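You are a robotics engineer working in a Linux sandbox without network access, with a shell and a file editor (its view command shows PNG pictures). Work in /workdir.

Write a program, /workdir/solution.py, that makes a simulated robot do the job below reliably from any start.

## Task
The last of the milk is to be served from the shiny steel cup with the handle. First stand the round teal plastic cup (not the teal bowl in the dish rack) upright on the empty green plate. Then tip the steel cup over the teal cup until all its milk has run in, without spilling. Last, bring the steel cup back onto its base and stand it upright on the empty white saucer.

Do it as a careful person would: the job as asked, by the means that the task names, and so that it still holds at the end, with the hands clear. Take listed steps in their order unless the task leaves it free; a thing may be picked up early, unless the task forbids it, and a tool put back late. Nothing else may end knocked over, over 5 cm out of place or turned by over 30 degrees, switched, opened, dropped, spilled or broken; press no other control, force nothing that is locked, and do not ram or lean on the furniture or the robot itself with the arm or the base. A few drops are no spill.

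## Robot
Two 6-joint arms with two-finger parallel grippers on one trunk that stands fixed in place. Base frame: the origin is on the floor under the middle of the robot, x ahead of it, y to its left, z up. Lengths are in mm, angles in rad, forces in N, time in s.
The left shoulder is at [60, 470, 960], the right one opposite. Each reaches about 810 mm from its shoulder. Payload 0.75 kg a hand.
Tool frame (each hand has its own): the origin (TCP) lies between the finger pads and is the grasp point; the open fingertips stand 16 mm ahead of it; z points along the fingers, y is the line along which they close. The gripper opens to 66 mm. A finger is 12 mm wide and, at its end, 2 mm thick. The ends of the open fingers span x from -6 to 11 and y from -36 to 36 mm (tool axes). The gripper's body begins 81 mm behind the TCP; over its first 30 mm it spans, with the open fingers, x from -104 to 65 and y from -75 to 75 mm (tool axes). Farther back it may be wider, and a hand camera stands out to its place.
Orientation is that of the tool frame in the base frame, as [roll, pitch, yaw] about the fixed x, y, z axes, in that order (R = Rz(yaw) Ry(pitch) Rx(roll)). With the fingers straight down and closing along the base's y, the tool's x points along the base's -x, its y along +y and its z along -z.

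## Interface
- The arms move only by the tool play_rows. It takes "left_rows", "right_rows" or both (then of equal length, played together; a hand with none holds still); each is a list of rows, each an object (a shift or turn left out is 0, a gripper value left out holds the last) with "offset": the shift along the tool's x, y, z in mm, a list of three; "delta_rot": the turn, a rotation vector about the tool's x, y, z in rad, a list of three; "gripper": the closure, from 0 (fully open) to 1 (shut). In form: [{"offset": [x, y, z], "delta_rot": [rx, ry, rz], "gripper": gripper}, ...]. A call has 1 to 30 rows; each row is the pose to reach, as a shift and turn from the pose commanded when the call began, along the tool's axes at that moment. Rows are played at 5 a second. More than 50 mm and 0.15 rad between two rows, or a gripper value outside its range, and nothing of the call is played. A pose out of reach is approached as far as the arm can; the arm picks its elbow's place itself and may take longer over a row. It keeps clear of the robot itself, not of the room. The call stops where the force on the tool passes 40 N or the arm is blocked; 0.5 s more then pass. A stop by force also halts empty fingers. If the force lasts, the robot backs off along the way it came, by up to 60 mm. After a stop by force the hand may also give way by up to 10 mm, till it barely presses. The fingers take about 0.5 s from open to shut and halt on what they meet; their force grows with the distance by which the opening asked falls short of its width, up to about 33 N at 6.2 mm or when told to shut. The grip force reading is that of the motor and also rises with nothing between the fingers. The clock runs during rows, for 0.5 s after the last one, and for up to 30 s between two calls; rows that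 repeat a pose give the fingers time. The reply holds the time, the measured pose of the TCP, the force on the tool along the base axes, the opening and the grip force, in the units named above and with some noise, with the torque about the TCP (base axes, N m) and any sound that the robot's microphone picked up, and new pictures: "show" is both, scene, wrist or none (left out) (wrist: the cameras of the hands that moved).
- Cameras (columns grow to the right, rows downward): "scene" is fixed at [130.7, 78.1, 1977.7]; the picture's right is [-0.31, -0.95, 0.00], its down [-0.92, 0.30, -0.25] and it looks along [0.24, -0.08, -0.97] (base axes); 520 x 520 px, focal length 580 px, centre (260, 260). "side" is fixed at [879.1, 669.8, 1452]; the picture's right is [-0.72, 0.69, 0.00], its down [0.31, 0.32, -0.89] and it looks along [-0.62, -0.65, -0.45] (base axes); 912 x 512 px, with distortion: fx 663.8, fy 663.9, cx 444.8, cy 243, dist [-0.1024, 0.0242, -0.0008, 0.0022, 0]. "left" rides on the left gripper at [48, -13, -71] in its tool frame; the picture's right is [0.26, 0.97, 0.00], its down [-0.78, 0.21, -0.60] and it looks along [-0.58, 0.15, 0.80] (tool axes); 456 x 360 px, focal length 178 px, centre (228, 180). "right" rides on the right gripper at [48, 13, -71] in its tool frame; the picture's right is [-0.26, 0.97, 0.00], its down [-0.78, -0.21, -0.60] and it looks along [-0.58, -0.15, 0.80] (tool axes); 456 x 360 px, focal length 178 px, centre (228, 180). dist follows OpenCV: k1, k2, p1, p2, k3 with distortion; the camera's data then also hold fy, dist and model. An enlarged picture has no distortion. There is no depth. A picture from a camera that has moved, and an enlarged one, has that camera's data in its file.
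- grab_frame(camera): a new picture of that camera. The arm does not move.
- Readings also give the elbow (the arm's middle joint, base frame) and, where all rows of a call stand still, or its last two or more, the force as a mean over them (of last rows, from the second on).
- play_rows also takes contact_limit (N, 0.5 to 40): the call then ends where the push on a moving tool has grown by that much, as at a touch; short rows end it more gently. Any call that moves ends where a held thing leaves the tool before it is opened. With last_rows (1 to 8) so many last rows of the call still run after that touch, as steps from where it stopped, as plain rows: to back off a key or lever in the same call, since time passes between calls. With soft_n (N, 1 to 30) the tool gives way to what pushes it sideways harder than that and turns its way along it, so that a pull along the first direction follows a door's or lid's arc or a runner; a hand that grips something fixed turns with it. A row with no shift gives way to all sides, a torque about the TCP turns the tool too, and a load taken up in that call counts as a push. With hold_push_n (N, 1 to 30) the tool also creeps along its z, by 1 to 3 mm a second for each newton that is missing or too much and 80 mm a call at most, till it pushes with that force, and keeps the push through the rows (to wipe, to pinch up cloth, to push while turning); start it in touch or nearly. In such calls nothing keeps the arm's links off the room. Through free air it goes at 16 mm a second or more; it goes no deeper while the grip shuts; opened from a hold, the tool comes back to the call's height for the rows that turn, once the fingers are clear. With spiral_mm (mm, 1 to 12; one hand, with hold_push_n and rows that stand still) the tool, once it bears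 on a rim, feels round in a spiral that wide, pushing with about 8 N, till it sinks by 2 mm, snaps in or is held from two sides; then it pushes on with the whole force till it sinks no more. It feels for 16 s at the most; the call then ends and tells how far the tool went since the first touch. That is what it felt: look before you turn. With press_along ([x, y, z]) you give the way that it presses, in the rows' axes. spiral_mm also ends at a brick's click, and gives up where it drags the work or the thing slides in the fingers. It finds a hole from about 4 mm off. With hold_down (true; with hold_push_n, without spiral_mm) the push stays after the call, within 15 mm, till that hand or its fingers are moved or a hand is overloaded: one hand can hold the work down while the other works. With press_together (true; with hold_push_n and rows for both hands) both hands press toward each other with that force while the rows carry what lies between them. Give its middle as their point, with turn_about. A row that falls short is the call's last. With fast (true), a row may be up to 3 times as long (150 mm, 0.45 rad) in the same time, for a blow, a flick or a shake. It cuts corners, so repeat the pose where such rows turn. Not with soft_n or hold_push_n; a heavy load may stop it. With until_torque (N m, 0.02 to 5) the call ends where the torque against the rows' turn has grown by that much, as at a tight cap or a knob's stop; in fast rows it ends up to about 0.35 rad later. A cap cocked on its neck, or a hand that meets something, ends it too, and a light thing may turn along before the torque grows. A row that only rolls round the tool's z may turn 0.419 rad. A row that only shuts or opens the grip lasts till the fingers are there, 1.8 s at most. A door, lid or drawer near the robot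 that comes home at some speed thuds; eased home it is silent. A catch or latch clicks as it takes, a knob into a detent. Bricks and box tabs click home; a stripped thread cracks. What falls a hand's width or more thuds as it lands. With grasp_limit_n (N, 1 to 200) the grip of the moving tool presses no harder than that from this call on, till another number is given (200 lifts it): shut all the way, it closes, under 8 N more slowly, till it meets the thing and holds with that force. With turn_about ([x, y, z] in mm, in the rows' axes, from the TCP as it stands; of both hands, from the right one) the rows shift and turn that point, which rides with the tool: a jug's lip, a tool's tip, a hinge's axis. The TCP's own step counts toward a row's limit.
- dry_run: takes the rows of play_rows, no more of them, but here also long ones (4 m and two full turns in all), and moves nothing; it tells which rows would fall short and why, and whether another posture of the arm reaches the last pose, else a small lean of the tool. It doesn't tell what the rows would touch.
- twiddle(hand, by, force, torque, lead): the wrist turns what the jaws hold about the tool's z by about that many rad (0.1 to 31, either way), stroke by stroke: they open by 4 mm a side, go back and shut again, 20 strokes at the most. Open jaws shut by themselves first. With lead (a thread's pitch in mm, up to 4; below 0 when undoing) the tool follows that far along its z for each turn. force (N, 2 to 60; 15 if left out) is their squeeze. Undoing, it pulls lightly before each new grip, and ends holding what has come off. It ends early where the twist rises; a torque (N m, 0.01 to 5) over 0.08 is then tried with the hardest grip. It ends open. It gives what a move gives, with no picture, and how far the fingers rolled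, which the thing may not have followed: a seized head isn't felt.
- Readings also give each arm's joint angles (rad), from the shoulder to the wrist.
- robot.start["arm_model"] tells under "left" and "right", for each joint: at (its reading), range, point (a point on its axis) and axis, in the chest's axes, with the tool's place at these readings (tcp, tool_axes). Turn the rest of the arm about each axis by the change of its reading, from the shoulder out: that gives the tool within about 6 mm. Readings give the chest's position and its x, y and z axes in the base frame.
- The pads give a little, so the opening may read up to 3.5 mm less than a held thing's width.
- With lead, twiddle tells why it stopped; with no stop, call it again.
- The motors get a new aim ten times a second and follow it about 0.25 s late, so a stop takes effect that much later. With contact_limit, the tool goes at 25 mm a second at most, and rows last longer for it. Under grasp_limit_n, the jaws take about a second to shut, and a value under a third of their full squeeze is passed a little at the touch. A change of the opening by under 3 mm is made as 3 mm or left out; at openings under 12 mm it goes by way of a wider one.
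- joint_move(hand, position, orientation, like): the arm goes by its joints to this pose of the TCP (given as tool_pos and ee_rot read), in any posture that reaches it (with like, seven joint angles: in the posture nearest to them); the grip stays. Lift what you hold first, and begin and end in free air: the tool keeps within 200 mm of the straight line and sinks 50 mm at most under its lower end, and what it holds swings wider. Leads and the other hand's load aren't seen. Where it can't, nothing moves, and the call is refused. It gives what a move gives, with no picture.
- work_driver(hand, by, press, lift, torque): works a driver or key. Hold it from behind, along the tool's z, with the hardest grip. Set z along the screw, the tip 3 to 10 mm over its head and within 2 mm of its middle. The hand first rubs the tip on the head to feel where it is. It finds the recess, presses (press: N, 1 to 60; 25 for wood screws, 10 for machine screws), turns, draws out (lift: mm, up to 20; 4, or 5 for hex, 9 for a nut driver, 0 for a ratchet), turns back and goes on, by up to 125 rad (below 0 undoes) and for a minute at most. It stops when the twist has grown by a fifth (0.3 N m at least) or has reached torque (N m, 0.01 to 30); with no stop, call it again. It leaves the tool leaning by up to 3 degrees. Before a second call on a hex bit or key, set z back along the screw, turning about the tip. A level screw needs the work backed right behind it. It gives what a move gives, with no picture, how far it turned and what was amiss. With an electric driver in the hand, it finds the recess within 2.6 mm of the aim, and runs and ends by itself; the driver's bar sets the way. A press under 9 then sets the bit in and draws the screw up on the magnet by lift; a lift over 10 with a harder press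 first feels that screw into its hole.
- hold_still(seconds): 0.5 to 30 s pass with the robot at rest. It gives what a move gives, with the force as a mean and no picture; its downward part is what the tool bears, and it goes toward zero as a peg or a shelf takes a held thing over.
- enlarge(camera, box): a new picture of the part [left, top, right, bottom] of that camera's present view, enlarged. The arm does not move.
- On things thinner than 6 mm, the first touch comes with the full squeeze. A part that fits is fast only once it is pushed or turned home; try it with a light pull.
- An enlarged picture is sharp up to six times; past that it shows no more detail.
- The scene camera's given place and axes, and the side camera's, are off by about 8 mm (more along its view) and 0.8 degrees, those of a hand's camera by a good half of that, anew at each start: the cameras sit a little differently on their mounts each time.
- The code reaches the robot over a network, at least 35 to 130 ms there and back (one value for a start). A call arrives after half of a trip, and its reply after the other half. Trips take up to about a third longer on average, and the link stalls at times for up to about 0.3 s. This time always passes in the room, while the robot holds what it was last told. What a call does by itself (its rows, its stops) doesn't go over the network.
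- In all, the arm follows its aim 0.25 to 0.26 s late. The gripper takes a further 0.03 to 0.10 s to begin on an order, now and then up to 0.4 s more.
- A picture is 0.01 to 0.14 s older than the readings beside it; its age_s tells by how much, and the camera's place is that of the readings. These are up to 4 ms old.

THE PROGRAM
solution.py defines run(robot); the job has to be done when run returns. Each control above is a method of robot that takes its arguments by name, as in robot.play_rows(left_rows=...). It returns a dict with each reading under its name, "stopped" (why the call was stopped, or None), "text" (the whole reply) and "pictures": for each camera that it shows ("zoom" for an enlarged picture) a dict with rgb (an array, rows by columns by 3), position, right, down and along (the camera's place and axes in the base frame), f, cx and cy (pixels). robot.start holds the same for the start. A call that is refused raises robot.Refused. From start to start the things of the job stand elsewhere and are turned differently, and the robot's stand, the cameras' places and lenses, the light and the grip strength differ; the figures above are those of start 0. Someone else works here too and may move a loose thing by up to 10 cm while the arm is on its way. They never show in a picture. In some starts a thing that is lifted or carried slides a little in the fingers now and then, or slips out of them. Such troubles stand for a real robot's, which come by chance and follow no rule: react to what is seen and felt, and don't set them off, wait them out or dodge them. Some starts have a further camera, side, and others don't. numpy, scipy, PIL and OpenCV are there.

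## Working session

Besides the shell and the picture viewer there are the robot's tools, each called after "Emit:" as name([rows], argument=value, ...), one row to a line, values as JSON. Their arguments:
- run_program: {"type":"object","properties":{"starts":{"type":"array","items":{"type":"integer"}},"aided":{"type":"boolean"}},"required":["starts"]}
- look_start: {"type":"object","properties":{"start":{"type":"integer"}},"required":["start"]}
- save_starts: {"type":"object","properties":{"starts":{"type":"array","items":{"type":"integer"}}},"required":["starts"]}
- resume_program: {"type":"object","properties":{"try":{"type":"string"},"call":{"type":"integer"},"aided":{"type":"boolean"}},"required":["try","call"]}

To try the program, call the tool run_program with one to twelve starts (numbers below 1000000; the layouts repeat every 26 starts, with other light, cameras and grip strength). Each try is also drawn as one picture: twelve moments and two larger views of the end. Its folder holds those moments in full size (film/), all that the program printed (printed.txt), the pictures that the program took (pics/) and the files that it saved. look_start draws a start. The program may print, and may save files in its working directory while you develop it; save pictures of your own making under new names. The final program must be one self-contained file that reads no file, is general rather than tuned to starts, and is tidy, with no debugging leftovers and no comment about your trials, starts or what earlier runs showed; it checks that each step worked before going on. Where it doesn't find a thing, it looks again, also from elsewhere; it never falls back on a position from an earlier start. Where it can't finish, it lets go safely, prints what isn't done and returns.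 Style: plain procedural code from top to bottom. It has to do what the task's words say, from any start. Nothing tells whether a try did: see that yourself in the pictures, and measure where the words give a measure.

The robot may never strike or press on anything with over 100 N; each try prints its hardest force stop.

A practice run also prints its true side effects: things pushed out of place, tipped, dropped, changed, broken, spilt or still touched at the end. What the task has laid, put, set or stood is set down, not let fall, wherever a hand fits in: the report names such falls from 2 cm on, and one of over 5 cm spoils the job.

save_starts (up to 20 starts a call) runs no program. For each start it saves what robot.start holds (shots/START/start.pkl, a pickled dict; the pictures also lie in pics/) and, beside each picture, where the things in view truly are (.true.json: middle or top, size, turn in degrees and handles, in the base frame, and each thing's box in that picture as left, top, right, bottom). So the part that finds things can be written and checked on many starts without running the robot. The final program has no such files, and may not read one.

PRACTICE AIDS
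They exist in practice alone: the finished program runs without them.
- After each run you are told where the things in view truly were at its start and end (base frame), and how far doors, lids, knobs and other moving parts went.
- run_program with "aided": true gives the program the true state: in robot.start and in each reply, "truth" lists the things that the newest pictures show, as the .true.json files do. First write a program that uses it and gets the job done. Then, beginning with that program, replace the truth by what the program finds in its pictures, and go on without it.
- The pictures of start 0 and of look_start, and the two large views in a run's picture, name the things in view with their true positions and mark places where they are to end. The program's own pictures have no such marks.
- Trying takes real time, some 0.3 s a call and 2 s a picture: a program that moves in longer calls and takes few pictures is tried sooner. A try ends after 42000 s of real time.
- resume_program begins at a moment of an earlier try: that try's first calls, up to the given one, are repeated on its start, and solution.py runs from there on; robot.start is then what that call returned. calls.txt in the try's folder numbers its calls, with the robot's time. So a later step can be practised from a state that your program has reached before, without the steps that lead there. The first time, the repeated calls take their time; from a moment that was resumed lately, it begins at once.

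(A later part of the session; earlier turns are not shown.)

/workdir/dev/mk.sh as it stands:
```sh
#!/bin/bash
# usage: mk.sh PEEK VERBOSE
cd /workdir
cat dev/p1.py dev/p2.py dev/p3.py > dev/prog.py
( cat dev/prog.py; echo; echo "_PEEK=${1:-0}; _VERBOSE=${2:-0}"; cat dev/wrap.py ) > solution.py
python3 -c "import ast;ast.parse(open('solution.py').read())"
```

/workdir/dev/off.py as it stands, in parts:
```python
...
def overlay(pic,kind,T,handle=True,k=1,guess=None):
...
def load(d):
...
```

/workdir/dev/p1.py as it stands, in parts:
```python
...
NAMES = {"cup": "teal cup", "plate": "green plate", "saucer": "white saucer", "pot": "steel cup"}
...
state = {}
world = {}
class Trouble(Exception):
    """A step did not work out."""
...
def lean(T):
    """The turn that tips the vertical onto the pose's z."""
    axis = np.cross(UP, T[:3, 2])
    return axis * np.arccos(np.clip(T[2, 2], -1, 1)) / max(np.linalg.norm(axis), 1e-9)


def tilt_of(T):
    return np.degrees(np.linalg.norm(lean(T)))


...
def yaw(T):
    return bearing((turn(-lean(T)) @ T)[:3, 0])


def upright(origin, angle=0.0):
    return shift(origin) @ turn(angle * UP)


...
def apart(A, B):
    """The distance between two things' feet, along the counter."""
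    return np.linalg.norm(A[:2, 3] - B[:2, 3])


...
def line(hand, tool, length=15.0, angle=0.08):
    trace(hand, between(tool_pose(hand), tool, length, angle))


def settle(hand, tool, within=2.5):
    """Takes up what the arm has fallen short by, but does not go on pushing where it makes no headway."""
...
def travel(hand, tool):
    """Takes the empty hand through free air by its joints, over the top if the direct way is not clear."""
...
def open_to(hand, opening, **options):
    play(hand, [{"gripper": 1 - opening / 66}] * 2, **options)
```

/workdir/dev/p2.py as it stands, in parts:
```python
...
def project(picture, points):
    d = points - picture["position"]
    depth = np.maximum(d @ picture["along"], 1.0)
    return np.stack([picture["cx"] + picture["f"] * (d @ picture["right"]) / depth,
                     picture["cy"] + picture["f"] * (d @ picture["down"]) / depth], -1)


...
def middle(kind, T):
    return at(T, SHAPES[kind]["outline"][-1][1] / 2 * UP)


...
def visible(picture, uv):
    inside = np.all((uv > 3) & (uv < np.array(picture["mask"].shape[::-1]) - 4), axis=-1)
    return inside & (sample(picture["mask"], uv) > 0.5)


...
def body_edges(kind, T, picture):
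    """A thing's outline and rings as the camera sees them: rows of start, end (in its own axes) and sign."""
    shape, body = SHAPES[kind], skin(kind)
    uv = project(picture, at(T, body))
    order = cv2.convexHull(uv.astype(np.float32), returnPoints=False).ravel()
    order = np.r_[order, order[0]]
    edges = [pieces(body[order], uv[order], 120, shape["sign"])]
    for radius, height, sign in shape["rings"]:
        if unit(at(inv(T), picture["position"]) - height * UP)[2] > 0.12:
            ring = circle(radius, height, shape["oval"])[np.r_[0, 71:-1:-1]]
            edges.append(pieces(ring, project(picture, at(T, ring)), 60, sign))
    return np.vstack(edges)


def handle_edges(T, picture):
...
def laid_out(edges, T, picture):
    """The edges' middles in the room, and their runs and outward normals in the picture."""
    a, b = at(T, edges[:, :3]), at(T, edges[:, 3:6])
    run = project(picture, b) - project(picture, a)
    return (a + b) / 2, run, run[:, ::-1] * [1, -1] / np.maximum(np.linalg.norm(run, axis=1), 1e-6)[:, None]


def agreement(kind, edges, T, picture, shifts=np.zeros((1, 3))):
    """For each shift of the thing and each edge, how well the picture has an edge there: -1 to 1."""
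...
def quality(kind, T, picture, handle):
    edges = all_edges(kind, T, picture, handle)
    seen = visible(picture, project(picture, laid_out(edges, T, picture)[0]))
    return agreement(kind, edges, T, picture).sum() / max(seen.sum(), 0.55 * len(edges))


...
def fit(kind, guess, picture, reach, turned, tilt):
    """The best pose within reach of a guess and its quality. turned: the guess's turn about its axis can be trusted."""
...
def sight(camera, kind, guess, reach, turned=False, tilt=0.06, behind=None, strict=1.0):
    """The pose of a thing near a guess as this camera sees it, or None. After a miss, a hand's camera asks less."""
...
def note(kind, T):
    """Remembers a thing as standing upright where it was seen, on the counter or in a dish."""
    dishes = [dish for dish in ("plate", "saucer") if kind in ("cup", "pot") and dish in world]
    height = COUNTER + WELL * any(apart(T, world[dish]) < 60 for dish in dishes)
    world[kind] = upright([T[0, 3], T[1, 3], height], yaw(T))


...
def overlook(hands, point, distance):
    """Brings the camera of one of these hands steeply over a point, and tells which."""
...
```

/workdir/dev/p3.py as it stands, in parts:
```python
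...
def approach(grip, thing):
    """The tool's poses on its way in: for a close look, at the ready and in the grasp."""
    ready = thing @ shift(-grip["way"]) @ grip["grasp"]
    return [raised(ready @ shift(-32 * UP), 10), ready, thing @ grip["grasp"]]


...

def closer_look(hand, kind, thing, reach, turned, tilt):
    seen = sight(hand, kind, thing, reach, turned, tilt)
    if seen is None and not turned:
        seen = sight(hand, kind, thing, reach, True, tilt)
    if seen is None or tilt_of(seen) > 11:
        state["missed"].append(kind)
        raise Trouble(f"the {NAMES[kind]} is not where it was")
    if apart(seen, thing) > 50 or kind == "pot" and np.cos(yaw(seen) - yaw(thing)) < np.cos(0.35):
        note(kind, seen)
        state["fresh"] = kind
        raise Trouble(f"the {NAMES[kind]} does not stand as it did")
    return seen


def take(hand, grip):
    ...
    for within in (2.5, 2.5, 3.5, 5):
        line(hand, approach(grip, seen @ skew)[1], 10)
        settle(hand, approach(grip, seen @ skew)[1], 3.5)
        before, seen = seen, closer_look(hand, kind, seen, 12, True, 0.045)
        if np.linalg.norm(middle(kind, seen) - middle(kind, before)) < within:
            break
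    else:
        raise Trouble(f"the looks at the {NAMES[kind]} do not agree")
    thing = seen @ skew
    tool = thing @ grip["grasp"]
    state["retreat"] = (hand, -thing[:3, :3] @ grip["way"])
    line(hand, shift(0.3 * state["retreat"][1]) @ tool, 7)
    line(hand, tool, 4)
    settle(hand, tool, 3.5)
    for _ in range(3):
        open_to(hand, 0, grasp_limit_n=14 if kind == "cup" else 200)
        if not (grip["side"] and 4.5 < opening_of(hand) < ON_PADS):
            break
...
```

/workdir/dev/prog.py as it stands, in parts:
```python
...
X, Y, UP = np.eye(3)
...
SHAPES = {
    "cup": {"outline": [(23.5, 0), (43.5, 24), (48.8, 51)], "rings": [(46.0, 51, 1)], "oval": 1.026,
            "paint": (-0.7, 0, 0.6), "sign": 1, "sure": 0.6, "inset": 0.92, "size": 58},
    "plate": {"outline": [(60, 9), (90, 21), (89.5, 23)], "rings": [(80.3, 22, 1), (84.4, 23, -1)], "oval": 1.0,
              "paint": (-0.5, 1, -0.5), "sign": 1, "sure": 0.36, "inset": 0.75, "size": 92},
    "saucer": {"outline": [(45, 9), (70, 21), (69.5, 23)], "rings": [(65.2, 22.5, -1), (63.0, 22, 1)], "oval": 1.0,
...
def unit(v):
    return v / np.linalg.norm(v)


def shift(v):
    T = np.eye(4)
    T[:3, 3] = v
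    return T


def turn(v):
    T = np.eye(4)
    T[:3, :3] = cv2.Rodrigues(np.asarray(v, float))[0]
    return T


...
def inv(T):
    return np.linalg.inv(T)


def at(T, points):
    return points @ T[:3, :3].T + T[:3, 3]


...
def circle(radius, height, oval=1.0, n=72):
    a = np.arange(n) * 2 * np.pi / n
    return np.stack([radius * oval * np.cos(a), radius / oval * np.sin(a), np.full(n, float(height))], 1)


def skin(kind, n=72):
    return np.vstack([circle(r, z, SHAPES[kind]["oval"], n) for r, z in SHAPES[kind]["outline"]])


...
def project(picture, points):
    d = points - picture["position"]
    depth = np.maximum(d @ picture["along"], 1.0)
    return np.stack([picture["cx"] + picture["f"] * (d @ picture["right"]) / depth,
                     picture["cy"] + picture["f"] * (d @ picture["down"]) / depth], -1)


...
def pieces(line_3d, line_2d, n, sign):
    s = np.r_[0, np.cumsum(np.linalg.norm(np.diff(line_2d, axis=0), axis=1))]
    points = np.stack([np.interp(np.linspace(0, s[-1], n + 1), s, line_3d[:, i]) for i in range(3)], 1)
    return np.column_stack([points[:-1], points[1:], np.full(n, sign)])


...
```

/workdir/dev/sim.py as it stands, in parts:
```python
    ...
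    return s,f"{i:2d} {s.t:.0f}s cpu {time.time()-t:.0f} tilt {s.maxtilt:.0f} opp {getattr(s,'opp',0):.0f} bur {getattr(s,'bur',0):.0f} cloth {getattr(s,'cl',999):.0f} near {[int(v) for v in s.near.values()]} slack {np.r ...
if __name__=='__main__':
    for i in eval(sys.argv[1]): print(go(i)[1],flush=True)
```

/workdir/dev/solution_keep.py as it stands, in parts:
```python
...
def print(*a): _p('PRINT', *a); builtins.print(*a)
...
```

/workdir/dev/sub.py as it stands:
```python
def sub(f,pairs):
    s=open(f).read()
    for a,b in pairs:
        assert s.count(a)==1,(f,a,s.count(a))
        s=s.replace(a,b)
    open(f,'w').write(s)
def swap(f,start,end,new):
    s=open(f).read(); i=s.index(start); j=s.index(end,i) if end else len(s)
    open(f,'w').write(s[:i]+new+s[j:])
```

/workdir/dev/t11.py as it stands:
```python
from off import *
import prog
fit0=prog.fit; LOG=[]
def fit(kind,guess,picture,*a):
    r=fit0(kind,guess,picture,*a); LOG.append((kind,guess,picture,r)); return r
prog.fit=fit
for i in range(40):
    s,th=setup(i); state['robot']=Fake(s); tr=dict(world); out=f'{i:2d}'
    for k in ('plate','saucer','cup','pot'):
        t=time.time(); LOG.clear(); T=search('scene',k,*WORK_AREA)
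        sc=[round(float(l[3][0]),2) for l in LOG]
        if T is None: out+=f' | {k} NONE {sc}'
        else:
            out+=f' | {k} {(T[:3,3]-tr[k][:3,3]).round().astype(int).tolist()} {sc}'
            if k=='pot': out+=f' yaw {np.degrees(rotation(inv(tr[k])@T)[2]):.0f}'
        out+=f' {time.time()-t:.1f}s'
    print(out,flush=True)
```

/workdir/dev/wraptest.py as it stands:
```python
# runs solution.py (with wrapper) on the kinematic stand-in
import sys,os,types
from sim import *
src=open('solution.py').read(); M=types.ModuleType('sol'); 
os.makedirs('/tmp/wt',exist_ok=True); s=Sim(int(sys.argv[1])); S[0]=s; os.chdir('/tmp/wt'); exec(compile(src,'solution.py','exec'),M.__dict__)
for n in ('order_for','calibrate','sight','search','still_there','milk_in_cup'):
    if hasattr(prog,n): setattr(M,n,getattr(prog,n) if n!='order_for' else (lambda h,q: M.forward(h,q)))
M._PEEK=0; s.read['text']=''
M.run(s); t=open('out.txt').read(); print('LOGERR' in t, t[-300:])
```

View /workdir/view/a.png

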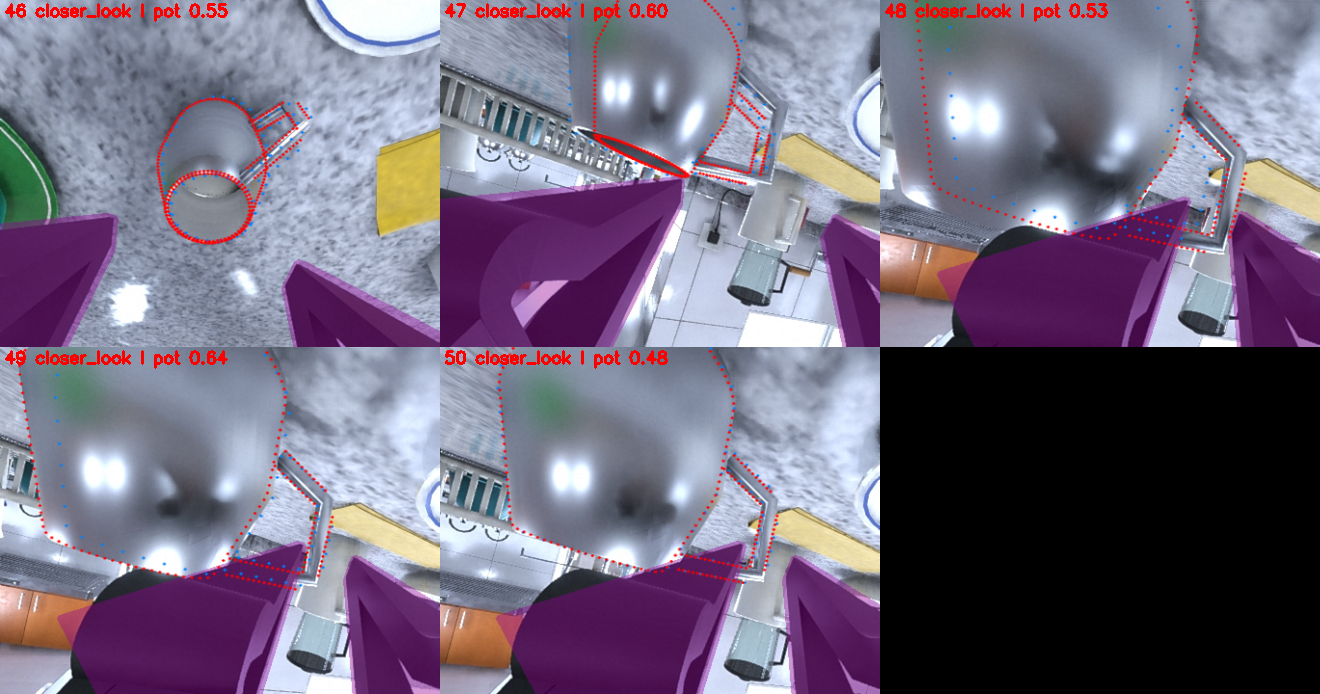

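```bash
cd /workdir && cat > dev/t39.py <<'EOF'
from off import *
np.set_printoptions(precision=1,suppress=True)
L=load('031_start1'); e=L[47]; pic=e['pic']
def parts(T):
    b=body_edges('pot',T,pic); h=handle_edges(T,pic); o=[]
    for ed in (b[:120],b[120:],h):
        if len(ed): seen=visible(pic,project(pic,laid_out(ed,T,pic)[0])); o.append(f"{agreement('pot',ed,T,pic).sum():.0f}/{seen.sum()}/{len(ed)}")
    return o
print('chosen',parts(e['T']),quality('pot',e['T'],pic,True))
for g in (e['guess'],L[49]['T'],L[56]['T']):
    for reach in (8,):
        s,T=fit('pot',g,pic,reach,True,0.06); print(round(s,2),T[:3,3],np.degrees(yaw(T)),np.degrees(lean(T)),parts(T))
cv2.imwrite('view/a.png',overlay(pic,'pot',T,k=2))
EOF
OMP_NUM_THREADS=1 PYTHONPATH=$PYTHONPATH:dev python3 dev/t39.py
```

```text
chosen ['39/95/120', '108/120/120', '30/78/78'] 0.6050916507459222
0.6 [451.8 119.  899.7] 109.0342688269313 [-1.6  0.2  0. ] ['46/73/120', '78/120/120', '37/78/78']
0.67 [453.  119.  899.6] 111.32687900527982 [-1.1  0.1  0. ] ['46/74/120', '87/120/120', '50/78/78']
0.62 [452.8 119.4 899.7] 106.3918341626875 [-0.8  0.   0. ] ['45/74/120', '84/120/120', '39/78/78']
```

View /workdir/view/a.png

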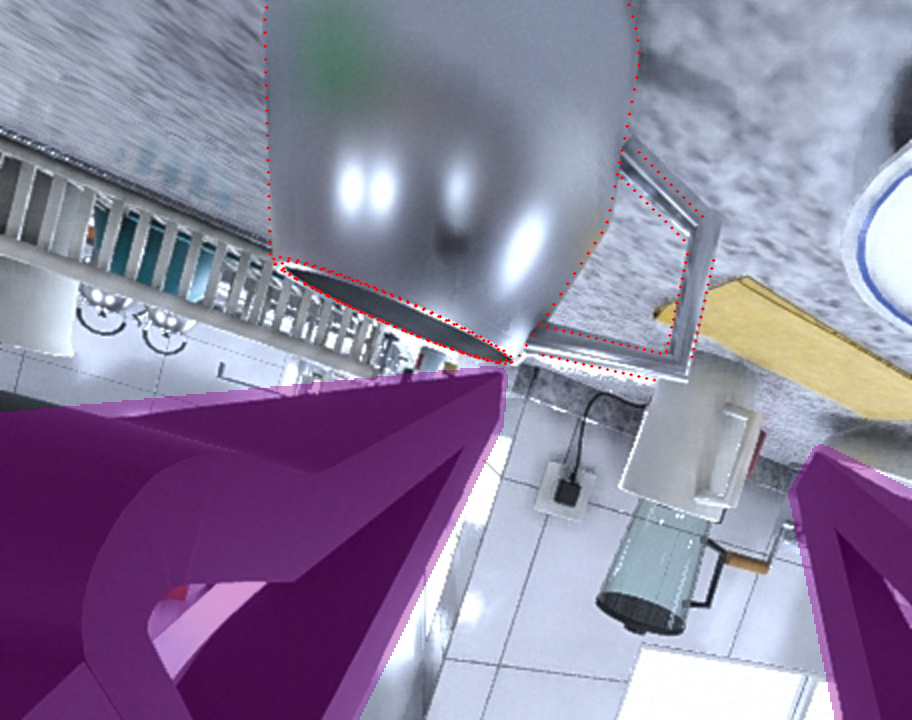

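```bash
cd /workdir && cat > dev/bench_make.py <<'EOF'
from off import *
import glob
cases=[]
for d in sorted(glob.glob('runs/02[4-9]_*')+glob.glob('runs/03*')):
    try: L=load(d[5:])
    except Exception as e: continue
    seq=[]
    for i,e in enumerate(L+[{'tag':'end','kind':None}]):
        if e['tag']=='closer_look' and e['kind']=='pot' and e['args'][0]<40: seq.append((i,e))
        else:
            if len(seq)>=2 and e['tag']=='taken':
                ref=seq[-1][1]['T']
                for j,c in seq:
                    p=dict(c['pic']); p['rgb']=cv2.imencode('.png',p['rgb'])[1]; p['mask']=p['mask'].astype(np.uint8)
                    cases.append(dict(name=f'{d[5:]}#{j}',pic=p,ref=ref,reach=c['args'][0],logged=c['T'],score=c['score']))
            seq=[]
pickle.dump(cases,open('dev/bench.pkl','wb')); print(len(cases),sum(c['reach']>15 for c in cases))
for c in cases:
    err=np.linalg.norm(middle('pot',c['ref'])-middle('pot',c['logged']))
    if err>7: print(c['name'],c['reach'],round(err,1),round(c['score'],2))
EOF
OMP_NUM_THREADS=1 PYTHONPATH=$PYTHONPATH:dev python3 dev/bench_make.py
```

```text
158 61
024_start3#47 22 8.5 0.55
030_start12#23 32 7.8 0.7
```

```bash
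cd /workdir && cat > dev/bench.py <<'EOF'
from off import *
import prog
cases=pickle.load(open('dev/bench.pkl','rb'))
for c in cases: c['pic']['rgb']=cv2.imdecode(c['pic']['rgb'],1); c['pic']['mask']=c['pic']['mask'].astype(np.float32)
L=load('031_start1'); cases.insert(0,dict(name='031_start1#47',pic=L[47]['pic'],ref=L[49]['T'],reach=32)); cases.insert(0,dict(name='031_start1#50',pic=L[50]['pic'],ref=L[49]['T'],reach=12));cases.insert(0,dict(name='031_start1#48',pic=L[48]['pic'],ref=L[49]['T'],reach=12))
def trial(name,sel,n=1):
    rng=np.random.default_rng(1); res=[]
    for c in sel:
        pic=dict(c['pic'])
        s0,R=fit('pot',c['ref'],pic,5,True,0.045)
        for k in range(n):
            g=shift(unit(rng.normal(size=3))*c['reach']*0.6*rng.random()**0.33)@c['ref']@turn(rng.normal(size=3)*[0.02,0.02,0.03])
            s,T=fit('pot',g,pic,c['reach'],True,0.06 if c['reach']>15 else 0.045)
            res.append((c['name'],np.linalg.norm(at(T,np.array([72,0,52.]))-at(R,np.array([72,0,52.]))),s,s0))
    e=np.array([r[1] for r in res]); s=np.array([r[2] for r in res]); s0=np.array([r[3] for r in res])
    print(name,'n',len(e),'median %.1f'%np.median(e),'>4:',(e>4).sum(),'>8:',(e>8).sum(),'scores pct',np.percentile(s[e<4],[0,5,25,50]).round(2),[(r[0][2:],round(r[1]),round(r[2],2),round(r[3],2)) for r in res if r[1]>8],flush=True)
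def edges_v(lo):
    def body_edges(kind, T, picture):
        shape, body = SHAPES[kind], skin(kind)
        uv = project(picture, at(T, body))
        order = cv2.convexHull(uv.astype(np.float32), returnPoints=False).ravel()
        order = np.r_[order, order[0]]
        edges = [pieces(body[order], uv[order], 120, shape["sign"])]
        for radius, height, sign in shape["rings"]:
            steep=unit(at(inv(T), picture["position"]) - height * UP)[2]
            if steep > 0.08:
                ring = circle(radius, height, shape["oval"])[np.r_[0, 71:-1:-1]]
                edges.append(pieces(ring, project(picture, at(T, ring)), int(min(60,steep*lo)), sign))
        return np.vstack(edges)
    return body_edges
if __name__=='__main__':
    far=[c for c in cases if c['reach']>15]
    for v in sys.argv[1:]:
        if v!='base': prog.body_edges=edges_v(float(v))
        trial(v,far,3)
EOF
time OMP_NUM_THREADS=1 PYTHONPATH=$PYTHONPATH:dev python3 dev/bench.py base 120 2>&1 | sed 's/np.float64//g'
```

```text
base n 186 median 1.9 >4: 31 >8: 1 scores pct [0.54 0.59 0.66 0.7 ] [('4_start12#46', 8, (0.69), (0.69))]
120 n 186 median 1.5 >4: 28 >8: 2 scores pct [0.5  0.6  0.67 0.7 ] [('4_start0#42', 10, (0.74), (0.72)), ('4_start0#42', 11, (0.74), (0.72))]
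real	5m0.863s
user	4m38.916s
sys	0m23.875s
```

```bash
cd /workdir && cat > dev/t40.py <<'EOF'
from bench import *
np.set_printoptions(precision=1,suppress=True)
base=prog.body_edges
for v in ('base',120,90):
    prog.body_edges=base if v=='base' else edges_v(v)
    out=[]
    for i in (47,48,50):
        e=L[i]; pic=dict(e['pic']); s,T=fit('pot',e['guess'],pic,*e['args']); out.append(f"#{i} {s:.2f} {T[:3,3]} wrong-pose quality {quality('pot',e['T'],pic,True):.2f}")
    print(v,*out,sep=' | ')
EOF
OMP_NUM_THREADS=1 PYTHONPATH=$PYTHONPATH:dev python3 dev/t40.py
```

```text
base | #47 0.61 [484.  124.2 896.5] wrong-pose quality 0.61 | #48 0.48 [493.7 137.5 880. ] wrong-pose quality 0.53 | #50 0.49 [456.2 121.5 899.3] wrong-pose quality 0.48
120 | #47 0.61 [452.2 118.9 900. ] wrong-pose quality 0.47 | #48 0.48 [493.7 137.5 880. ] wrong-pose quality 0.53 | #50 0.49 [456.2 121.5 899.3] wrong-pose quality 0.48
90 | #47 0.68 [451.9 117.3 899.8] wrong-pose quality 0.45 | #48 0.48 [493.7 137.5 880. ] wrong-pose quality 0.53 | #50 0.49 [456.2 121.5 899.3] wrong-pose quality 0.48
```

```bash
cd /workdir && cat > dev/e41.py <<'EOF'
import sys; sys.path.insert(0,'dev')
from sub import *
sub('dev/p2.py',[
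('''        if unit(at(inv(T), picture["position"]) - height * UP)[2] > 0.12:
''','''        steep = unit(at(inv(T), picture["position"]) - height * UP)[2]
        if steep > 0.1:
'''),
('project(picture, at(T, ring)), 60, sign))','project(picture, at(T, ring)), min(int(110 * steep), 60), sign))'),
])
swap('dev/p3.py','def closer_look(','    thing = seen @ skew\n','''def closer_look(hand, kind, thing, reach, turned):
    """The thing as the hand's own camera sees it, provided that it stands about as was thought."""
    tilt, strict = (0.06, 1.0) if reach > 20 else (0.045, 0.88)
    seen = sight(hand, kind, thing, reach, turned, tilt, strict=strict)
    if seen is None and not turned:
        seen = sight(hand, kind, thing, reach, True, tilt)
    if seen is None or tilt_of(seen) > 11:
        state["missed"].append(kind)
        raise Trouble(f"the {NAMES[kind]} is not where it was")
    if apart(seen, thing) > 50 or kind == "pot" and np.cos(yaw(seen) - yaw(thing)) < np.cos(0.35):
        note(kind, seen)
        state["fresh"] = kind
        raise Trouble(f"the {NAMES[kind]} does not stand as it did")
    return seen


def home_in(hand, kind, seen, tool, reach, tolerances):
    """Looks from a tool pose, given in the thing's axes, and again from the corrected one, till two looks agree."""
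    for within in tolerances:
        settle(hand, seen @ tool, max(tolerances[0], 3.5))
        before, seen = seen, closer_look(hand, kind, seen, reach, True)
        if np.linalg.norm(middle(kind, seen) - middle(kind, before)) < within:
            return seen
    raise Trouble(f"the looks at the {NAMES[kind]} do not agree")


def take(hand, grip):
    """Goes in by three looks, each nearer than the last, and closes the fingers."""
    kind, origin = grip["kind"], world[grip["kind"]]
    state["failed"].append((hand, origin @ grip["grasp"]))
    overlook([hand], middle(kind, origin), 250)
    seen = closer_look(hand, kind, origin, 45, False)
    seen = upright(seen[:3, 3], yaw(seen))
    skew = turn((yaw(origin) - yaw(seen)) * UP if kind == "cup" else 0 * UP)
    look, ready, _ = approach(grip, skew)
    travel(hand, seen @ look)
    seen = home_in(hand, kind, seen, look, 32, (11, 11, 14))
    open_to(hand, grip["opening"])
    state["retreat"] = (hand, -0.3 * seen[:3, :3] @ skew[:3, :3] @ grip["way"])
    line(hand, seen @ ready, 10)
    seen = home_in(hand, kind, seen, ready, 12, (2.5, 2.5, 3.5, 5))
''')
EOF
python3 dev/e41.py && dev/mk.sh 1 1 && OMP_NUM_THREADS=1 PYTHONPATH=$PYTHONPATH:dev python3 dev/wraptest.py 8 | tail -3 && OMP_NUM_THREADS=1 PYTHONPATH=$PYTHONPATH:dev python3 dev/t11.py 2>&1 | tail -12 | cut -c1-200
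```

```text
[   0.0 c81] PRINT Done: the milk is in the teal cup on the green plate, and the steel cup stands on the saucer.
[   0.0 c81] end; pictures 0

28 | plate [15, 7, -17] [0.96] 1.2s | saucer [15, 8, -20] [0.78] 1.2s | cup [22, -3, 2] [0.89] 1.0s | pot [6, 20, -34] [0.64] yaw -2 1.7s
29 | plate [20, 8, 2] [0.92] 1.3s | saucer [21, 8, 8] [0.96] 1.3s | cup [29, 4, -3] [0.8] 1.0s | pot [41, 8, -28] [0.63] yaw -2 1.8s
30 | plate [6, -1, -2] [0.44] 1.3s | saucer [0, 0, -8] [0.94] 1.3s | cup [1, 7, 8] [0.64] 1.1s | pot NONE [0.32, 0.0, 0.15, 0.18] 3.5s
31 | plate [0, 0, 10] [0.95] 1.1s | saucer [-1, 2, 15] [0.93] 1.1s | cup [7, -4, 4] [0.73] 0.8s | pot [6, 0, 3] [0.56] yaw -2 1.5s
32 | plate [2, 4, 0] [0.89] 0.9s | saucer [6, 5, 0] [0.93] 0.9s | cup [6, 0, -4] [0.82] 0.6s | pot [15, 8, -21] [0.6] yaw -1 1.4s
33 | plate [-9, 1, -11] [0.8] 0.7s | saucer [-6, 2, -6] [0.9] 0.7s | cup [-10, -3, -11] [0.85] 0.5s | pot NONE [0.0, 0.48, 0.0, 0.0] 2.4s
34 | plate [-21, -5, 0] [0.9] 1.2s | saucer [-20, -2, 2] [0.91] 1.2s | cup [-19, -5, 2] [0.85] 0.9s | pot [-13, -22, -23] [0.59] yaw 1 1.7s
35 | plate [-8, 5, -3] [0.96] 1.3s | saucer [-6, 7, -4] [0.91] 1.3s | cup [-5, 3, -11] [0.79] 1.0s | pot [-8, 5, 0] [0.0, 0.65] yaw 1 2.2s
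36 | plate [4, -2, -11] [0.8] 0.9s | saucer [0, -1, 0] [0.91] 0.9s | cup [0, -1, 9] [0.89] 0.6s | pot [7, 7, -25] [0.54] yaw 1 1.3s
37 | plate [3, -7, 12] [0.82] 0.7s | saucer [5, -5, 1] [0.91] 0.7s | cup [10, -8, -1] [0.89] 0.5s | pot [26, -1, -30] [0.61] yaw -1 1.2s
38 | plate [7, -8, -18] [0.96] 1.3s | saucer [9, -7, -17] [0.86] 1.3s | cup [-7, -4, 17] [0.86] 1.0s | pot [15, -8, -32] [0.65] yaw -2 1.7s
39 | plate [2, -5, 5] [0.96] 1.1s | saucer [1, -7, 9] [0.89] 1.1s | cup [2, -7, 16] [0.93] 0.9s | pot [7, 10, -13] [0.69] yaw 1 1.6s
```

Emit:
run_program(starts=[0,3,4,5,6,7,9,16,20,22,23,37], aided=true)

```text
start 0: the program ran to its end; ended at 242 s after 172 calls; force stops 0; side effects: none; picture: runs/032_start0/film.png
truly, at the start (base frame, mm): plastic cup middle [509.0, -271.0, 925.0], turned 111.0 degrees; bread plate middle [345.0, -33.0, 911.0], turned 155.0 degrees; milk pot middle [567.0, 137.0, 942.0], turned -159.0 degrees; saucer middle [391.0, 285.0, 911.0], turned -105.0 degrees; wiping cloth middle [564.0, 350.0, 901.0], its own corners [[516.0, 451.0, 901.0], [514.0, 253.0, 901.0], [519.0, 250.0, 903.0], [517.0, 449.0, 904.0]], 53% lying open; strawberry middle [625.0, 514.0, 917.0], turned -91.0 degrees; fruit dish middle [640.0, 510.0, 921.0], turned -90.0 degrees; strawberry middle [657.0, 510.0, 920.0], turned -90.0 degrees; pestle middle [620.0, 680.0, 970.0], turned -90.0 degrees; milk jug middle [657.0, 340.0, 960.0], turned 0.0 degrees
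truly, at the end (base frame, mm): plastic cup middle [346.0, -33.0, 934.0], turned 151.0 degrees; bread plate middle [345.0, -33.0, 911.0], turned 155.0 degrees; milk pot middle [385.0, 299.0, 951.0], turned -62.0 degrees; saucer middle [391.0, 285.0, 911.0], turned -105.0 degrees; wiping cloth middle [564.0, 350.0, 901.0], its own corners [[516.0, 451.0, 901.0], [514.0, 253.0, 901.0], [519.0, 250.0, 903.0], [517.0, 449.0, 904.0]], 53% lying open; strawberry middle [625.0, 514.0, 917.0], turned -91.0 degrees; fruit dish middle [640.0, 510.0, 921.0], turned -90.0 degrees; strawberry middle [657.0, 510.0, 920.0], turned -90.0 degrees; pestle middle [620.0, 680.0, 970.0], turned -90.0 degrees; milk jug middle [657.0, 340.0, 960.0], turned 0.0 degrees
truly, parts that move: blender dial turns from 0 (shut) to 120 (open) degrees: 0 at the start, 0 to 0 on the way, 0 at the end
Done: the milk is in the teal cup on the green plate, and the steel cup stands on the saucer.

start 3: the program ran to its end; ended at 306 s after 214 calls; force stops 0; side effects: none; picture: runs/032_start3/film.png
truly, at the start (base frame, mm): plastic cup middle [664.0, -324.0, 925.0], turned -130.0 degrees; bread plate middle [353.0, -323.0, 911.0], turned 126.0 degrees; milk pot middle [606.0, -157.0, 942.0], turned -61.0 degrees; saucer middle [410.0, 61.0, 911.0], turned -174.0 degrees; pestle middle [620.0, 480.0, 970.0], turned -90.0 degrees; dried chilli middle [560.0, 630.0, 906.0], turned -90.0 degrees; balm tin middle [445.0, -184.0, 1589.0], turned -90.0 degrees; dried chilli middle [595.0, 629.0, 904.0], turned -80.0 degrees; balm tin middle [485.0, -233.0, 1589.0], turned -90.0 degrees
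truly, at the end (base frame, mm): plastic cup middle [360.0, -326.0, 934.0], turned -110.0 degrees; bread plate middle [353.0, -323.0, 911.0], turned 126.0 degrees; milk pot middle [396.0, 69.0, 951.0], turned -7.0 degrees; saucer middle [410.0, 61.0, 911.0], turned -174.0 degrees; pestle middle [620.0, 480.0, 970.0], turned -90.0 degrees; strawberry middle [625.0, 314.0, 917.0], turned -91.0 degrees; fruit dish middle [640.0, 310.0, 921.0], turned -90.0 degrees
truly, parts that move: blender dial turns from 0 (shut) to 120 (open) degrees: 0 at the start, 0 to 0 on the way, 0 at the end
Done: the milk is in the teal cup on the green plate, and the steel cup stands on the saucer.

start 4: the program ran to its end; ended at 269 s after 194 calls; force stops 0; side effects: none; picture: runs/032_start4/film.png
truly, at the start (base frame, mm): plastic cup middle [612.0, -278.0, 925.0], turned 14.0 degrees; bread plate middle [378.0, -281.0, 911.0], turned 88.0 degrees; milk pot middle [568.0, -36.0, 942.0], turned 22.0 degrees; saucer middle [417.0, 153.0, 911.0], turned -23.0 degrees; pestle middle [620.0, 580.0, 970.0], turned -90.0 degrees; strawberry middle [625.0, 414.0, 917.0], turned -91.0 degrees; balm tin middle [445.0, -84.0, 1589.0], turned -90.0 degrees; fruit dish middle [640.0, 410.0, 921.0], turned -90.0 degrees; wiping cloth middle [564.0, 250.0, 901.0], its own corners [[516.0, 351.0, 901.0], [514.0, 153.0, 901.0], [519.0, 150.0, 903.0], [517.0, 349.0, 904.0]], 53% lying open
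truly, at the end (base frame, mm): plastic cup middle [385.0, -285.0, 934.0], turned 25.0 degrees; bread plate middle [378.0, -281.0, 911.0], turned 88.0 degrees; milk pot middle [402.0, 144.0, 951.0], turned 15.0 degrees; saucer middle [417.0, 153.0, 911.0], turned -23.0 degrees; pestle middle [620.0, 580.0, 970.0], turned -90.0 degrees; strawberry middle [625.0, 414.0, 917.0], turned -91.0 degrees; fruit dish middle [640.0, 410.0, 921.0], turned -90.0 degrees; wiping cloth middle [564.0, 250.0, 901.0], its own corners [[516.0, 351.0, 901.0], [514.0, 153.0, 901.0], [519.0, 150.0, 903.0], [517.0, 349.0, 904.0]], 53% lying open; strawberry middle [657.0, 410.0, 920.0], turned -90.0 degrees
Trying again, because the steel cup has slid in the fingers
Done: the milk is in the teal cup on the green plate, and the steel cup stands on the saucer.

start 5: the program ran to its end; ended at 331 s after 247 calls; force stops 0; side effects: none; picture: runs/032_start5/film.png
truly, at the start (base frame, mm): plastic cup middle [596.0, -250.0, 925.0], turned 109.0 degrees; bread plate middle [400.0, 17.0, 911.0], turned -22.0 degrees; milk pot middle [651.0, 97.0, 942.0], turned 91.0 degrees; saucer middle [449.0, 277.0, 911.0], turned 23.0 degrees; wiping cloth middle [614.0, 400.0, 901.0], its own corners [[566.0, 501.0, 901.0], [564.0, 303.0, 901.0], [569.0, 300.0, 903.0], [567.0, 499.0, 904.0]], 53% lying open
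truly, at the end (base frame, mm): plastic cup middle [401.0, 18.0, 934.0], turned 156.0 degrees; bread plate middle [400.0, 17.0, 911.0], turned -22.0 degrees; milk pot middle [434.0, 285.0, 951.0], turned -25.0 degrees; saucer middle [449.0, 277.0, 911.0], turned 23.0 degrees; wiping cloth middle [614.0, 400.0, 901.0], its own corners [[566.0, 501.0, 901.0], [564.0, 303.0, 901.0], [569.0, 300.0, 903.0], [567.0, 499.0, 904.0]], 53% lying open
truly, parts that move: blender dial turns from 0 (shut) to 120 (open) degrees: 0 at the start, 0 to 0 on the way, 0 at the end; cutlery unit top drawer slides from 0 (shut) to 576 (open) mm: 0 at the start, 0 to 0 on the way, 0 at the end
Trying again, because the teal cup is not where it was
Done: the milk is in the teal cup on the green plate, and the steel cup stands on the saucer.

start 6: the program ran to its end; ended at 394 s after 250 calls; force stops 0; side effects: none; picture: runs/032_start6/film.png
truly, at the start (base frame, mm): plastic cup middle [614.0, -17.0, 925.0], turned 148.0 degrees; bread plate middle [348.0, -22.0, 911.0], turned 73.0 degrees; milk pot middle [519.0, 192.0, 942.0], turned -91.0 degrees; saucer middle [322.0, 193.0, 911.0], turned -108.0 degrees
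truly, at the end (base frame, mm): plastic cup middle [352.0, -24.0, 934.0], turned -167.0 degrees; bread plate middle [348.0, -22.0, 911.0], turned 73.0 degrees; milk pot middle [316.0, 200.0, 951.0], turned -58.0 degrees; saucer middle [322.0, 193.0, 911.0], turned -108.0 degrees; wiping cloth middle [564.0, 450.0, 901.0], its own corners [[516.0, 551.0, 901.0], [514.0, 353.0, 901.0], [519.0, 350.0, 903.0], [517.0, 549.0, 904.0]], 53% lying open; milk jug middle [657.0, 440.0, 960.0], turned 0.0 degrees; fruit dish middle [640.0, 610.0, 921.0], turned -90.0 degrees
Trying again, because the right arm does not reach
Trying again, because the right arm does not reach
Trying again, because the teal cup is not where it was
Trying again, because the teal cup is not where it was
Done: the milk is in the teal cup on the green plate, and the steel cup stands on the saucer.

start 7: the program ran to its end; ended at 348 s after 252 calls; force stops 0; side effects: none; picture: runs/032_start7/film.png
truly, at the start (base frame, mm): plastic cup middle [652.0, -313.0, 925.0], turned -113.0 degrees; bread plate middle [364.0, -283.0, 911.0], turned 165.0 degrees; milk pot middle [600.0, -149.0, 942.0], turned -127.0 degrees; saucer middle [349.0, 81.0, 911.0], turned 39.0 degrees; pestle middle [620.0, 480.0, 970.0], turned -90.0 degrees; dried chilli middle [560.0, 630.0, 906.0], turned -90.0 degrees; dried chilli middle [595.0, 629.0, 904.0], turned -80.0 degrees
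truly, at the end (base frame, mm): plastic cup middle [369.0, -286.0, 934.0], turned -93.0 degrees; bread plate middle [364.0, -283.0, 911.0], turned 165.0 degrees; milk pot middle [338.0, 80.0, 951.0], turned -16.0 degrees; saucer middle [349.0, 81.0, 911.0], turned 39.0 degrees; pestle middle [620.0, 480.0, 970.0], turned -90.0 degrees; dried chilli middle [560.0, 630.0, 906.0], turned -90.0 degrees; dried chilli middle [595.0, 629.0, 904.0], turned -80.0 degrees; strawberry middle [625.0, 313.0, 917.0], turned -91.0 degrees; fruit dish middle [640.0, 310.0, 921.0], turned -90.0 degrees
Trying again, because the steel cup has slid in the fingers
Done: the milk is in the teal cup on the green plate, and the steel cup stands on the saucer.

start 9: the program ran to its end; ended at 203 s after 139 calls; force stops 0; side effects: none; picture: runs/032_start9/film.png
truly, at the start (base frame, mm): plastic cup middle [674.0, -377.0, 925.0], turned 57.0 degrees; bread plate middle [343.0, -263.0, 911.0], turned 175.0 degrees; milk pot middle [598.0, -198.0, 942.0], turned -15.0 degrees; saucer middle [329.0, 49.0, 911.0], turned 17.0 degrees; pestle middle [620.0, 480.0, 970.0], turned -90.0 degrees; dried chilli middle [560.0, 630.0, 906.0], turned -90.0 degrees; dried chilli middle [595.0, 629.0, 904.0], turned -80.0 degrees
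truly, at the end (base frame, mm): plastic cup middle [348.0, -263.0, 934.0], turned 91.0 degrees; bread plate middle [343.0, -263.0, 911.0], turned 175.0 degrees; milk pot middle [310.0, 41.0, 951.0], turned 21.0 degrees; saucer middle [329.0, 49.0, 911.0], turned 17.0 degrees; pestle middle [620.0, 480.0, 970.0], turned -90.0 degrees; dried chilli middle [560.0, 630.0, 906.0], turned -90.0 degrees; dried chilli middle [595.0, 629.0, 904.0], turned -80.0 degrees; strawberry middle [625.0, 313.0, 917.0], turned -91.0 degrees
Done: the milk is in the teal cup on the green plate, and the steel cup stands on the saucer.

start 16: the program ran to its end; ended at 250 s after 170 calls; force stops 0; side effects: none; picture: runs/032_start16/film.png
truly, at the start (base frame, mm): plastic cup middle [630.0, -390.0, 925.0], turned -14.0 degrees; bread plate middle [365.0, -331.0, 911.0], turned -134.0 degrees; milk pot middle [624.0, -140.0, 942.0], turned 167.0 degrees; saucer middle [337.0, 54.0, 911.0], turned -50.0 degrees; pestle middle [620.0, 480.0, 970.0], turned -90.0 degrees; dried chilli middle [560.0, 630.0, 906.0], turned -90.0 degrees; dried chilli middle [595.0, 629.0, 904.0], turned -80.0 degrees
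truly, at the end (base frame, mm): plastic cup middle [366.0, -330.0, 934.0], turned 5.0 degrees; bread plate middle [365.0, -331.0, 911.0], turned -134.0 degrees; milk pot middle [348.0, 44.0, 951.0], turned 127.0 degrees; saucer middle [337.0, 54.0, 911.0], turned -50.0 degrees; pestle middle [620.0, 480.0, 970.0], turned -90.0 degrees; dried chilli middle [560.0, 630.0, 906.0], turned -90.0 degrees; dried chilli middle [595.0, 629.0, 904.0], turned -80.0 degrees; strawberry middle [625.0, 313.0, 917.0], turned -91.0 degrees; fruit dish middle [640.0, 310.0, 921.0], turned -90.0 degrees
truly, parts that move: cutlery unit top drawer slides from 0 (shut) to 576 (open) mm: 0 at the start, 0 to 0 on the way, 0 at the end
Done: the milk is in the teal cup on the green plate, and the steel cup stands on the saucer.

start 20: the program ran to its end; ended at 301 s after 218 calls; force stops 0; side effects: none; picture: runs/032_start20/film.png
truly, at the start (base frame, mm): plastic cup middle [567.0, -185.0, 925.0], turned -131.0 degrees; bread plate middle [345.0, -194.0, 911.0], turned -105.0 degrees; milk pot middle [554.0, 61.0, 942.0], turned -115.0 degrees; saucer middle [329.0, 118.0, 911.0], turned -151.0 degrees; pestle middle [620.0, 580.0, 970.0], turned -90.0 degrees; strawberry middle [625.0, 413.0, 917.0], turned -91.0 degrees; fruit dish middle [640.0, 410.0, 921.0], turned -90.0 degrees
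truly, at the end (base frame, mm): plastic cup middle [348.0, -198.0, 934.0], turned -111.0 degrees; bread plate middle [345.0, -194.0, 911.0], turned -105.0 degrees; milk pot middle [318.0, 128.0, 951.0], turned -58.0 degrees; saucer middle [329.0, 118.0, 911.0], turned -151.0 degrees; pestle middle [620.0, 580.0, 970.0], turned -90.0 degrees; strawberry middle [625.0, 413.0, 917.0], turned -91.0 degrees; fruit dish middle [640.0, 410.0, 921.0], turned -90.0 degrees; wiping cloth middle [564.0, 250.0, 901.0], its own corners [[516.0, 351.0, 901.0], [514.0, 152.0, 901.0], [519.0, 150.0, 903.0], [517.0, 349.0, 904.0]], 53% lying open; strawberry middle [657.0, 410.0, 920.0], turned -90.0 degrees
truly, parts that move: blender dial turns from 0 (shut) to 120 (open) degrees: 0 at the start, 0 to 0 on the way, 0 at the end; cutlery unit top drawer slides from 0 (shut) to 576 (open) mm: 0 at the start, 0 to 0 on the way, 0 at the end
Trying again, because the steel cup has slid in the fingers
Done: the milk is in the teal cup on the green plate, and the steel cup stands on the saucer.

start 22: the program ran to its end; ended at 271 s after 212 calls; force stops 0; side effects: none; picture: runs/032_start22/film.png
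truly, at the start (base frame, mm): plastic cup middle [642.0, -126.0, 925.0], turned -164.0 degrees; bread plate middle [440.0, -105.0, 911.0], turned 30.0 degrees; milk pot middle [597.0, 123.0, 942.0], turned -127.0 degrees; saucer middle [327.0, 133.0, 911.0], turned 171.0 degrees; wiping cloth middle [564.0, 350.0, 901.0], its own corners [[516.0, 451.0, 901.0], [514.0, 253.0, 901.0], [519.0, 250.0, 903.0], [517.0, 449.0, 904.0]], 53% lying open; strawberry middle [625.0, 514.0, 917.0], turned -91.0 degrees; fruit dish middle [640.0, 510.0, 921.0], turned -90.0 degrees; pestle middle [620.0, 680.0, 970.0], turned -90.0 degrees; strawberry middle [657.0, 510.0, 920.0], turned -90.0 degrees; milk jug middle [657.0, 340.0, 960.0], turned 0.0 degrees
truly, at the end (base frame, mm): plastic cup middle [441.0, -104.0, 934.0], turned -149.0 degrees; bread plate middle [440.0, -105.0, 911.0], turned 30.0 degrees; milk pot middle [327.0, 142.0, 952.0], turned -87.0 degrees; saucer middle [327.0, 132.0, 911.0], turned 171.0 degrees; wiping cloth middle [564.0, 350.0, 901.0], its own corners [[516.0, 451.0, 901.0], [514.0, 253.0, 901.0], [519.0, 250.0, 903.0], [517.0, 449.0, 904.0]], 53% lying open; strawberry middle [625.0, 514.0, 917.0], turned -91.0 degrees; fruit dish middle [640.0, 510.0, 921.0], turned -90.0 degrees; pestle middle [620.0, 680.0, 970.0], turned -90.0 degrees; strawberry middle [657.0, 510.0, 920.0], turned -90.0 degrees; milk jug middle [657.0, 340.0, 960.0], turned 0.0 degrees
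truly, parts that move: blender dial turns from 0 (shut) to 120 (open) degrees: 0 at the start, 0 to 0 on the way, 0 at the end
Done: the milk is in the teal cup on the green plate, and the steel cup stands on the saucer.

start 23: the program ran to its end; ended at 204 s after 140 calls; force stops 0; side effects: none; picture: runs/032_start23/film.png
truly, at the start (base frame, mm): plastic cup middle [607.0, -231.0, 925.0], turned -178.0 degrees; bread plate middle [398.0, -133.0, 911.0], turned -3.0 degrees; milk pot middle [587.0, 43.0, 942.0], turned -1.0 degrees; saucer middle [356.0, 215.0, 911.0], turned 172.0 degrees; wiping cloth middle [614.0, 300.0, 901.0], its own corners [[566.0, 401.0, 901.0], [564.0, 203.0, 901.0], [569.0, 200.0, 903.0], [567.0, 399.0, 904.0]], 53% lying open; strawberry middle [675.0, 464.0, 917.0], turned -91.0 degrees; pestle middle [670.0, 630.0, 970.0], turned -90.0 degrees
truly, at the end (base frame, mm): plastic cup middle [401.0, -128.0, 934.0], turned -144.0 degrees; bread plate middle [398.0, -133.0, 911.0], turned -3.0 degrees; milk pot middle [343.0, 217.0, 951.0], turned -24.0 degrees; saucer middle [356.0, 215.0, 911.0], turned 172.0 degrees; wiping cloth middle [614.0, 300.0, 901.0], its own corners [[566.0, 401.0, 901.0], [564.0, 203.0, 901.0], [569.0, 200.0, 903.0], [567.0, 399.0, 904.0]], 53% lying open
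Done: the milk is in the teal cup on the green plate, and the steel cup stands on the saucer.

start 37: the program ran to its end; ended at 212 s after 145 calls; force stops 0; side effects: none; picture: runs/032_start37/film.png
truly, at the start (base frame, mm): plastic cup middle [568.0, -280.0, 925.0], turned 28.0 degrees; bread plate middle [347.0, -73.0, 911.0], turned 88.0 degrees; milk pot middle [615.0, 14.0, 942.0], turned 56.0 degrees; saucer middle [349.0, 195.0, 911.0], turned -6.0 degrees; wiping cloth middle [564.0, 350.0, 901.0], its own corners [[516.0, 451.0, 901.0], [514.0, 253.0, 901.0], [519.0, 250.0, 903.0], [517.0, 449.0, 904.0]], 53% lying open; strawberry middle [625.0, 514.0, 917.0], turned -91.0 degrees; fruit dish middle [640.0, 510.0, 921.0], turned -90.0 degrees; pestle middle [620.0, 680.0, 970.0], turned -90.0 degrees
truly, at the end (base frame, mm): plastic cup middle [346.0, -78.0, 934.0], turned 62.0 degrees; bread plate middle [347.0, -73.0, 911.0], turned 88.0 degrees; milk pot middle [335.0, 196.0, 951.0], turned -18.0 degrees; saucer middle [349.0, 195.0, 911.0], turned -6.0 degrees; wiping cloth middle [564.0, 350.0, 901.0], its own corners [[516.0, 451.0, 901.0], [514.0, 253.0, 901.0], [519.0, 250.0, 903.0], [517.0, 449.0, 904.0]], 53% lying open; strawberry middle [625.0, 514.0, 917.0], turned -91.0 degrees; fruit dish middle [640.0, 510.0, 921.0], turned -90.0 degrees; strawberry middle [657.0, 510.0, 920.0], turned -90.0 degrees; pestle middle [620.0, 680.0, 970.0], turned -90.0 degrees; milk jug middle [657.0, 340.0, 960.0], turned 0.0 degrees
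Done: the milk is in the teal cup on the green plate, and the steel cup stands on the saucer.
```

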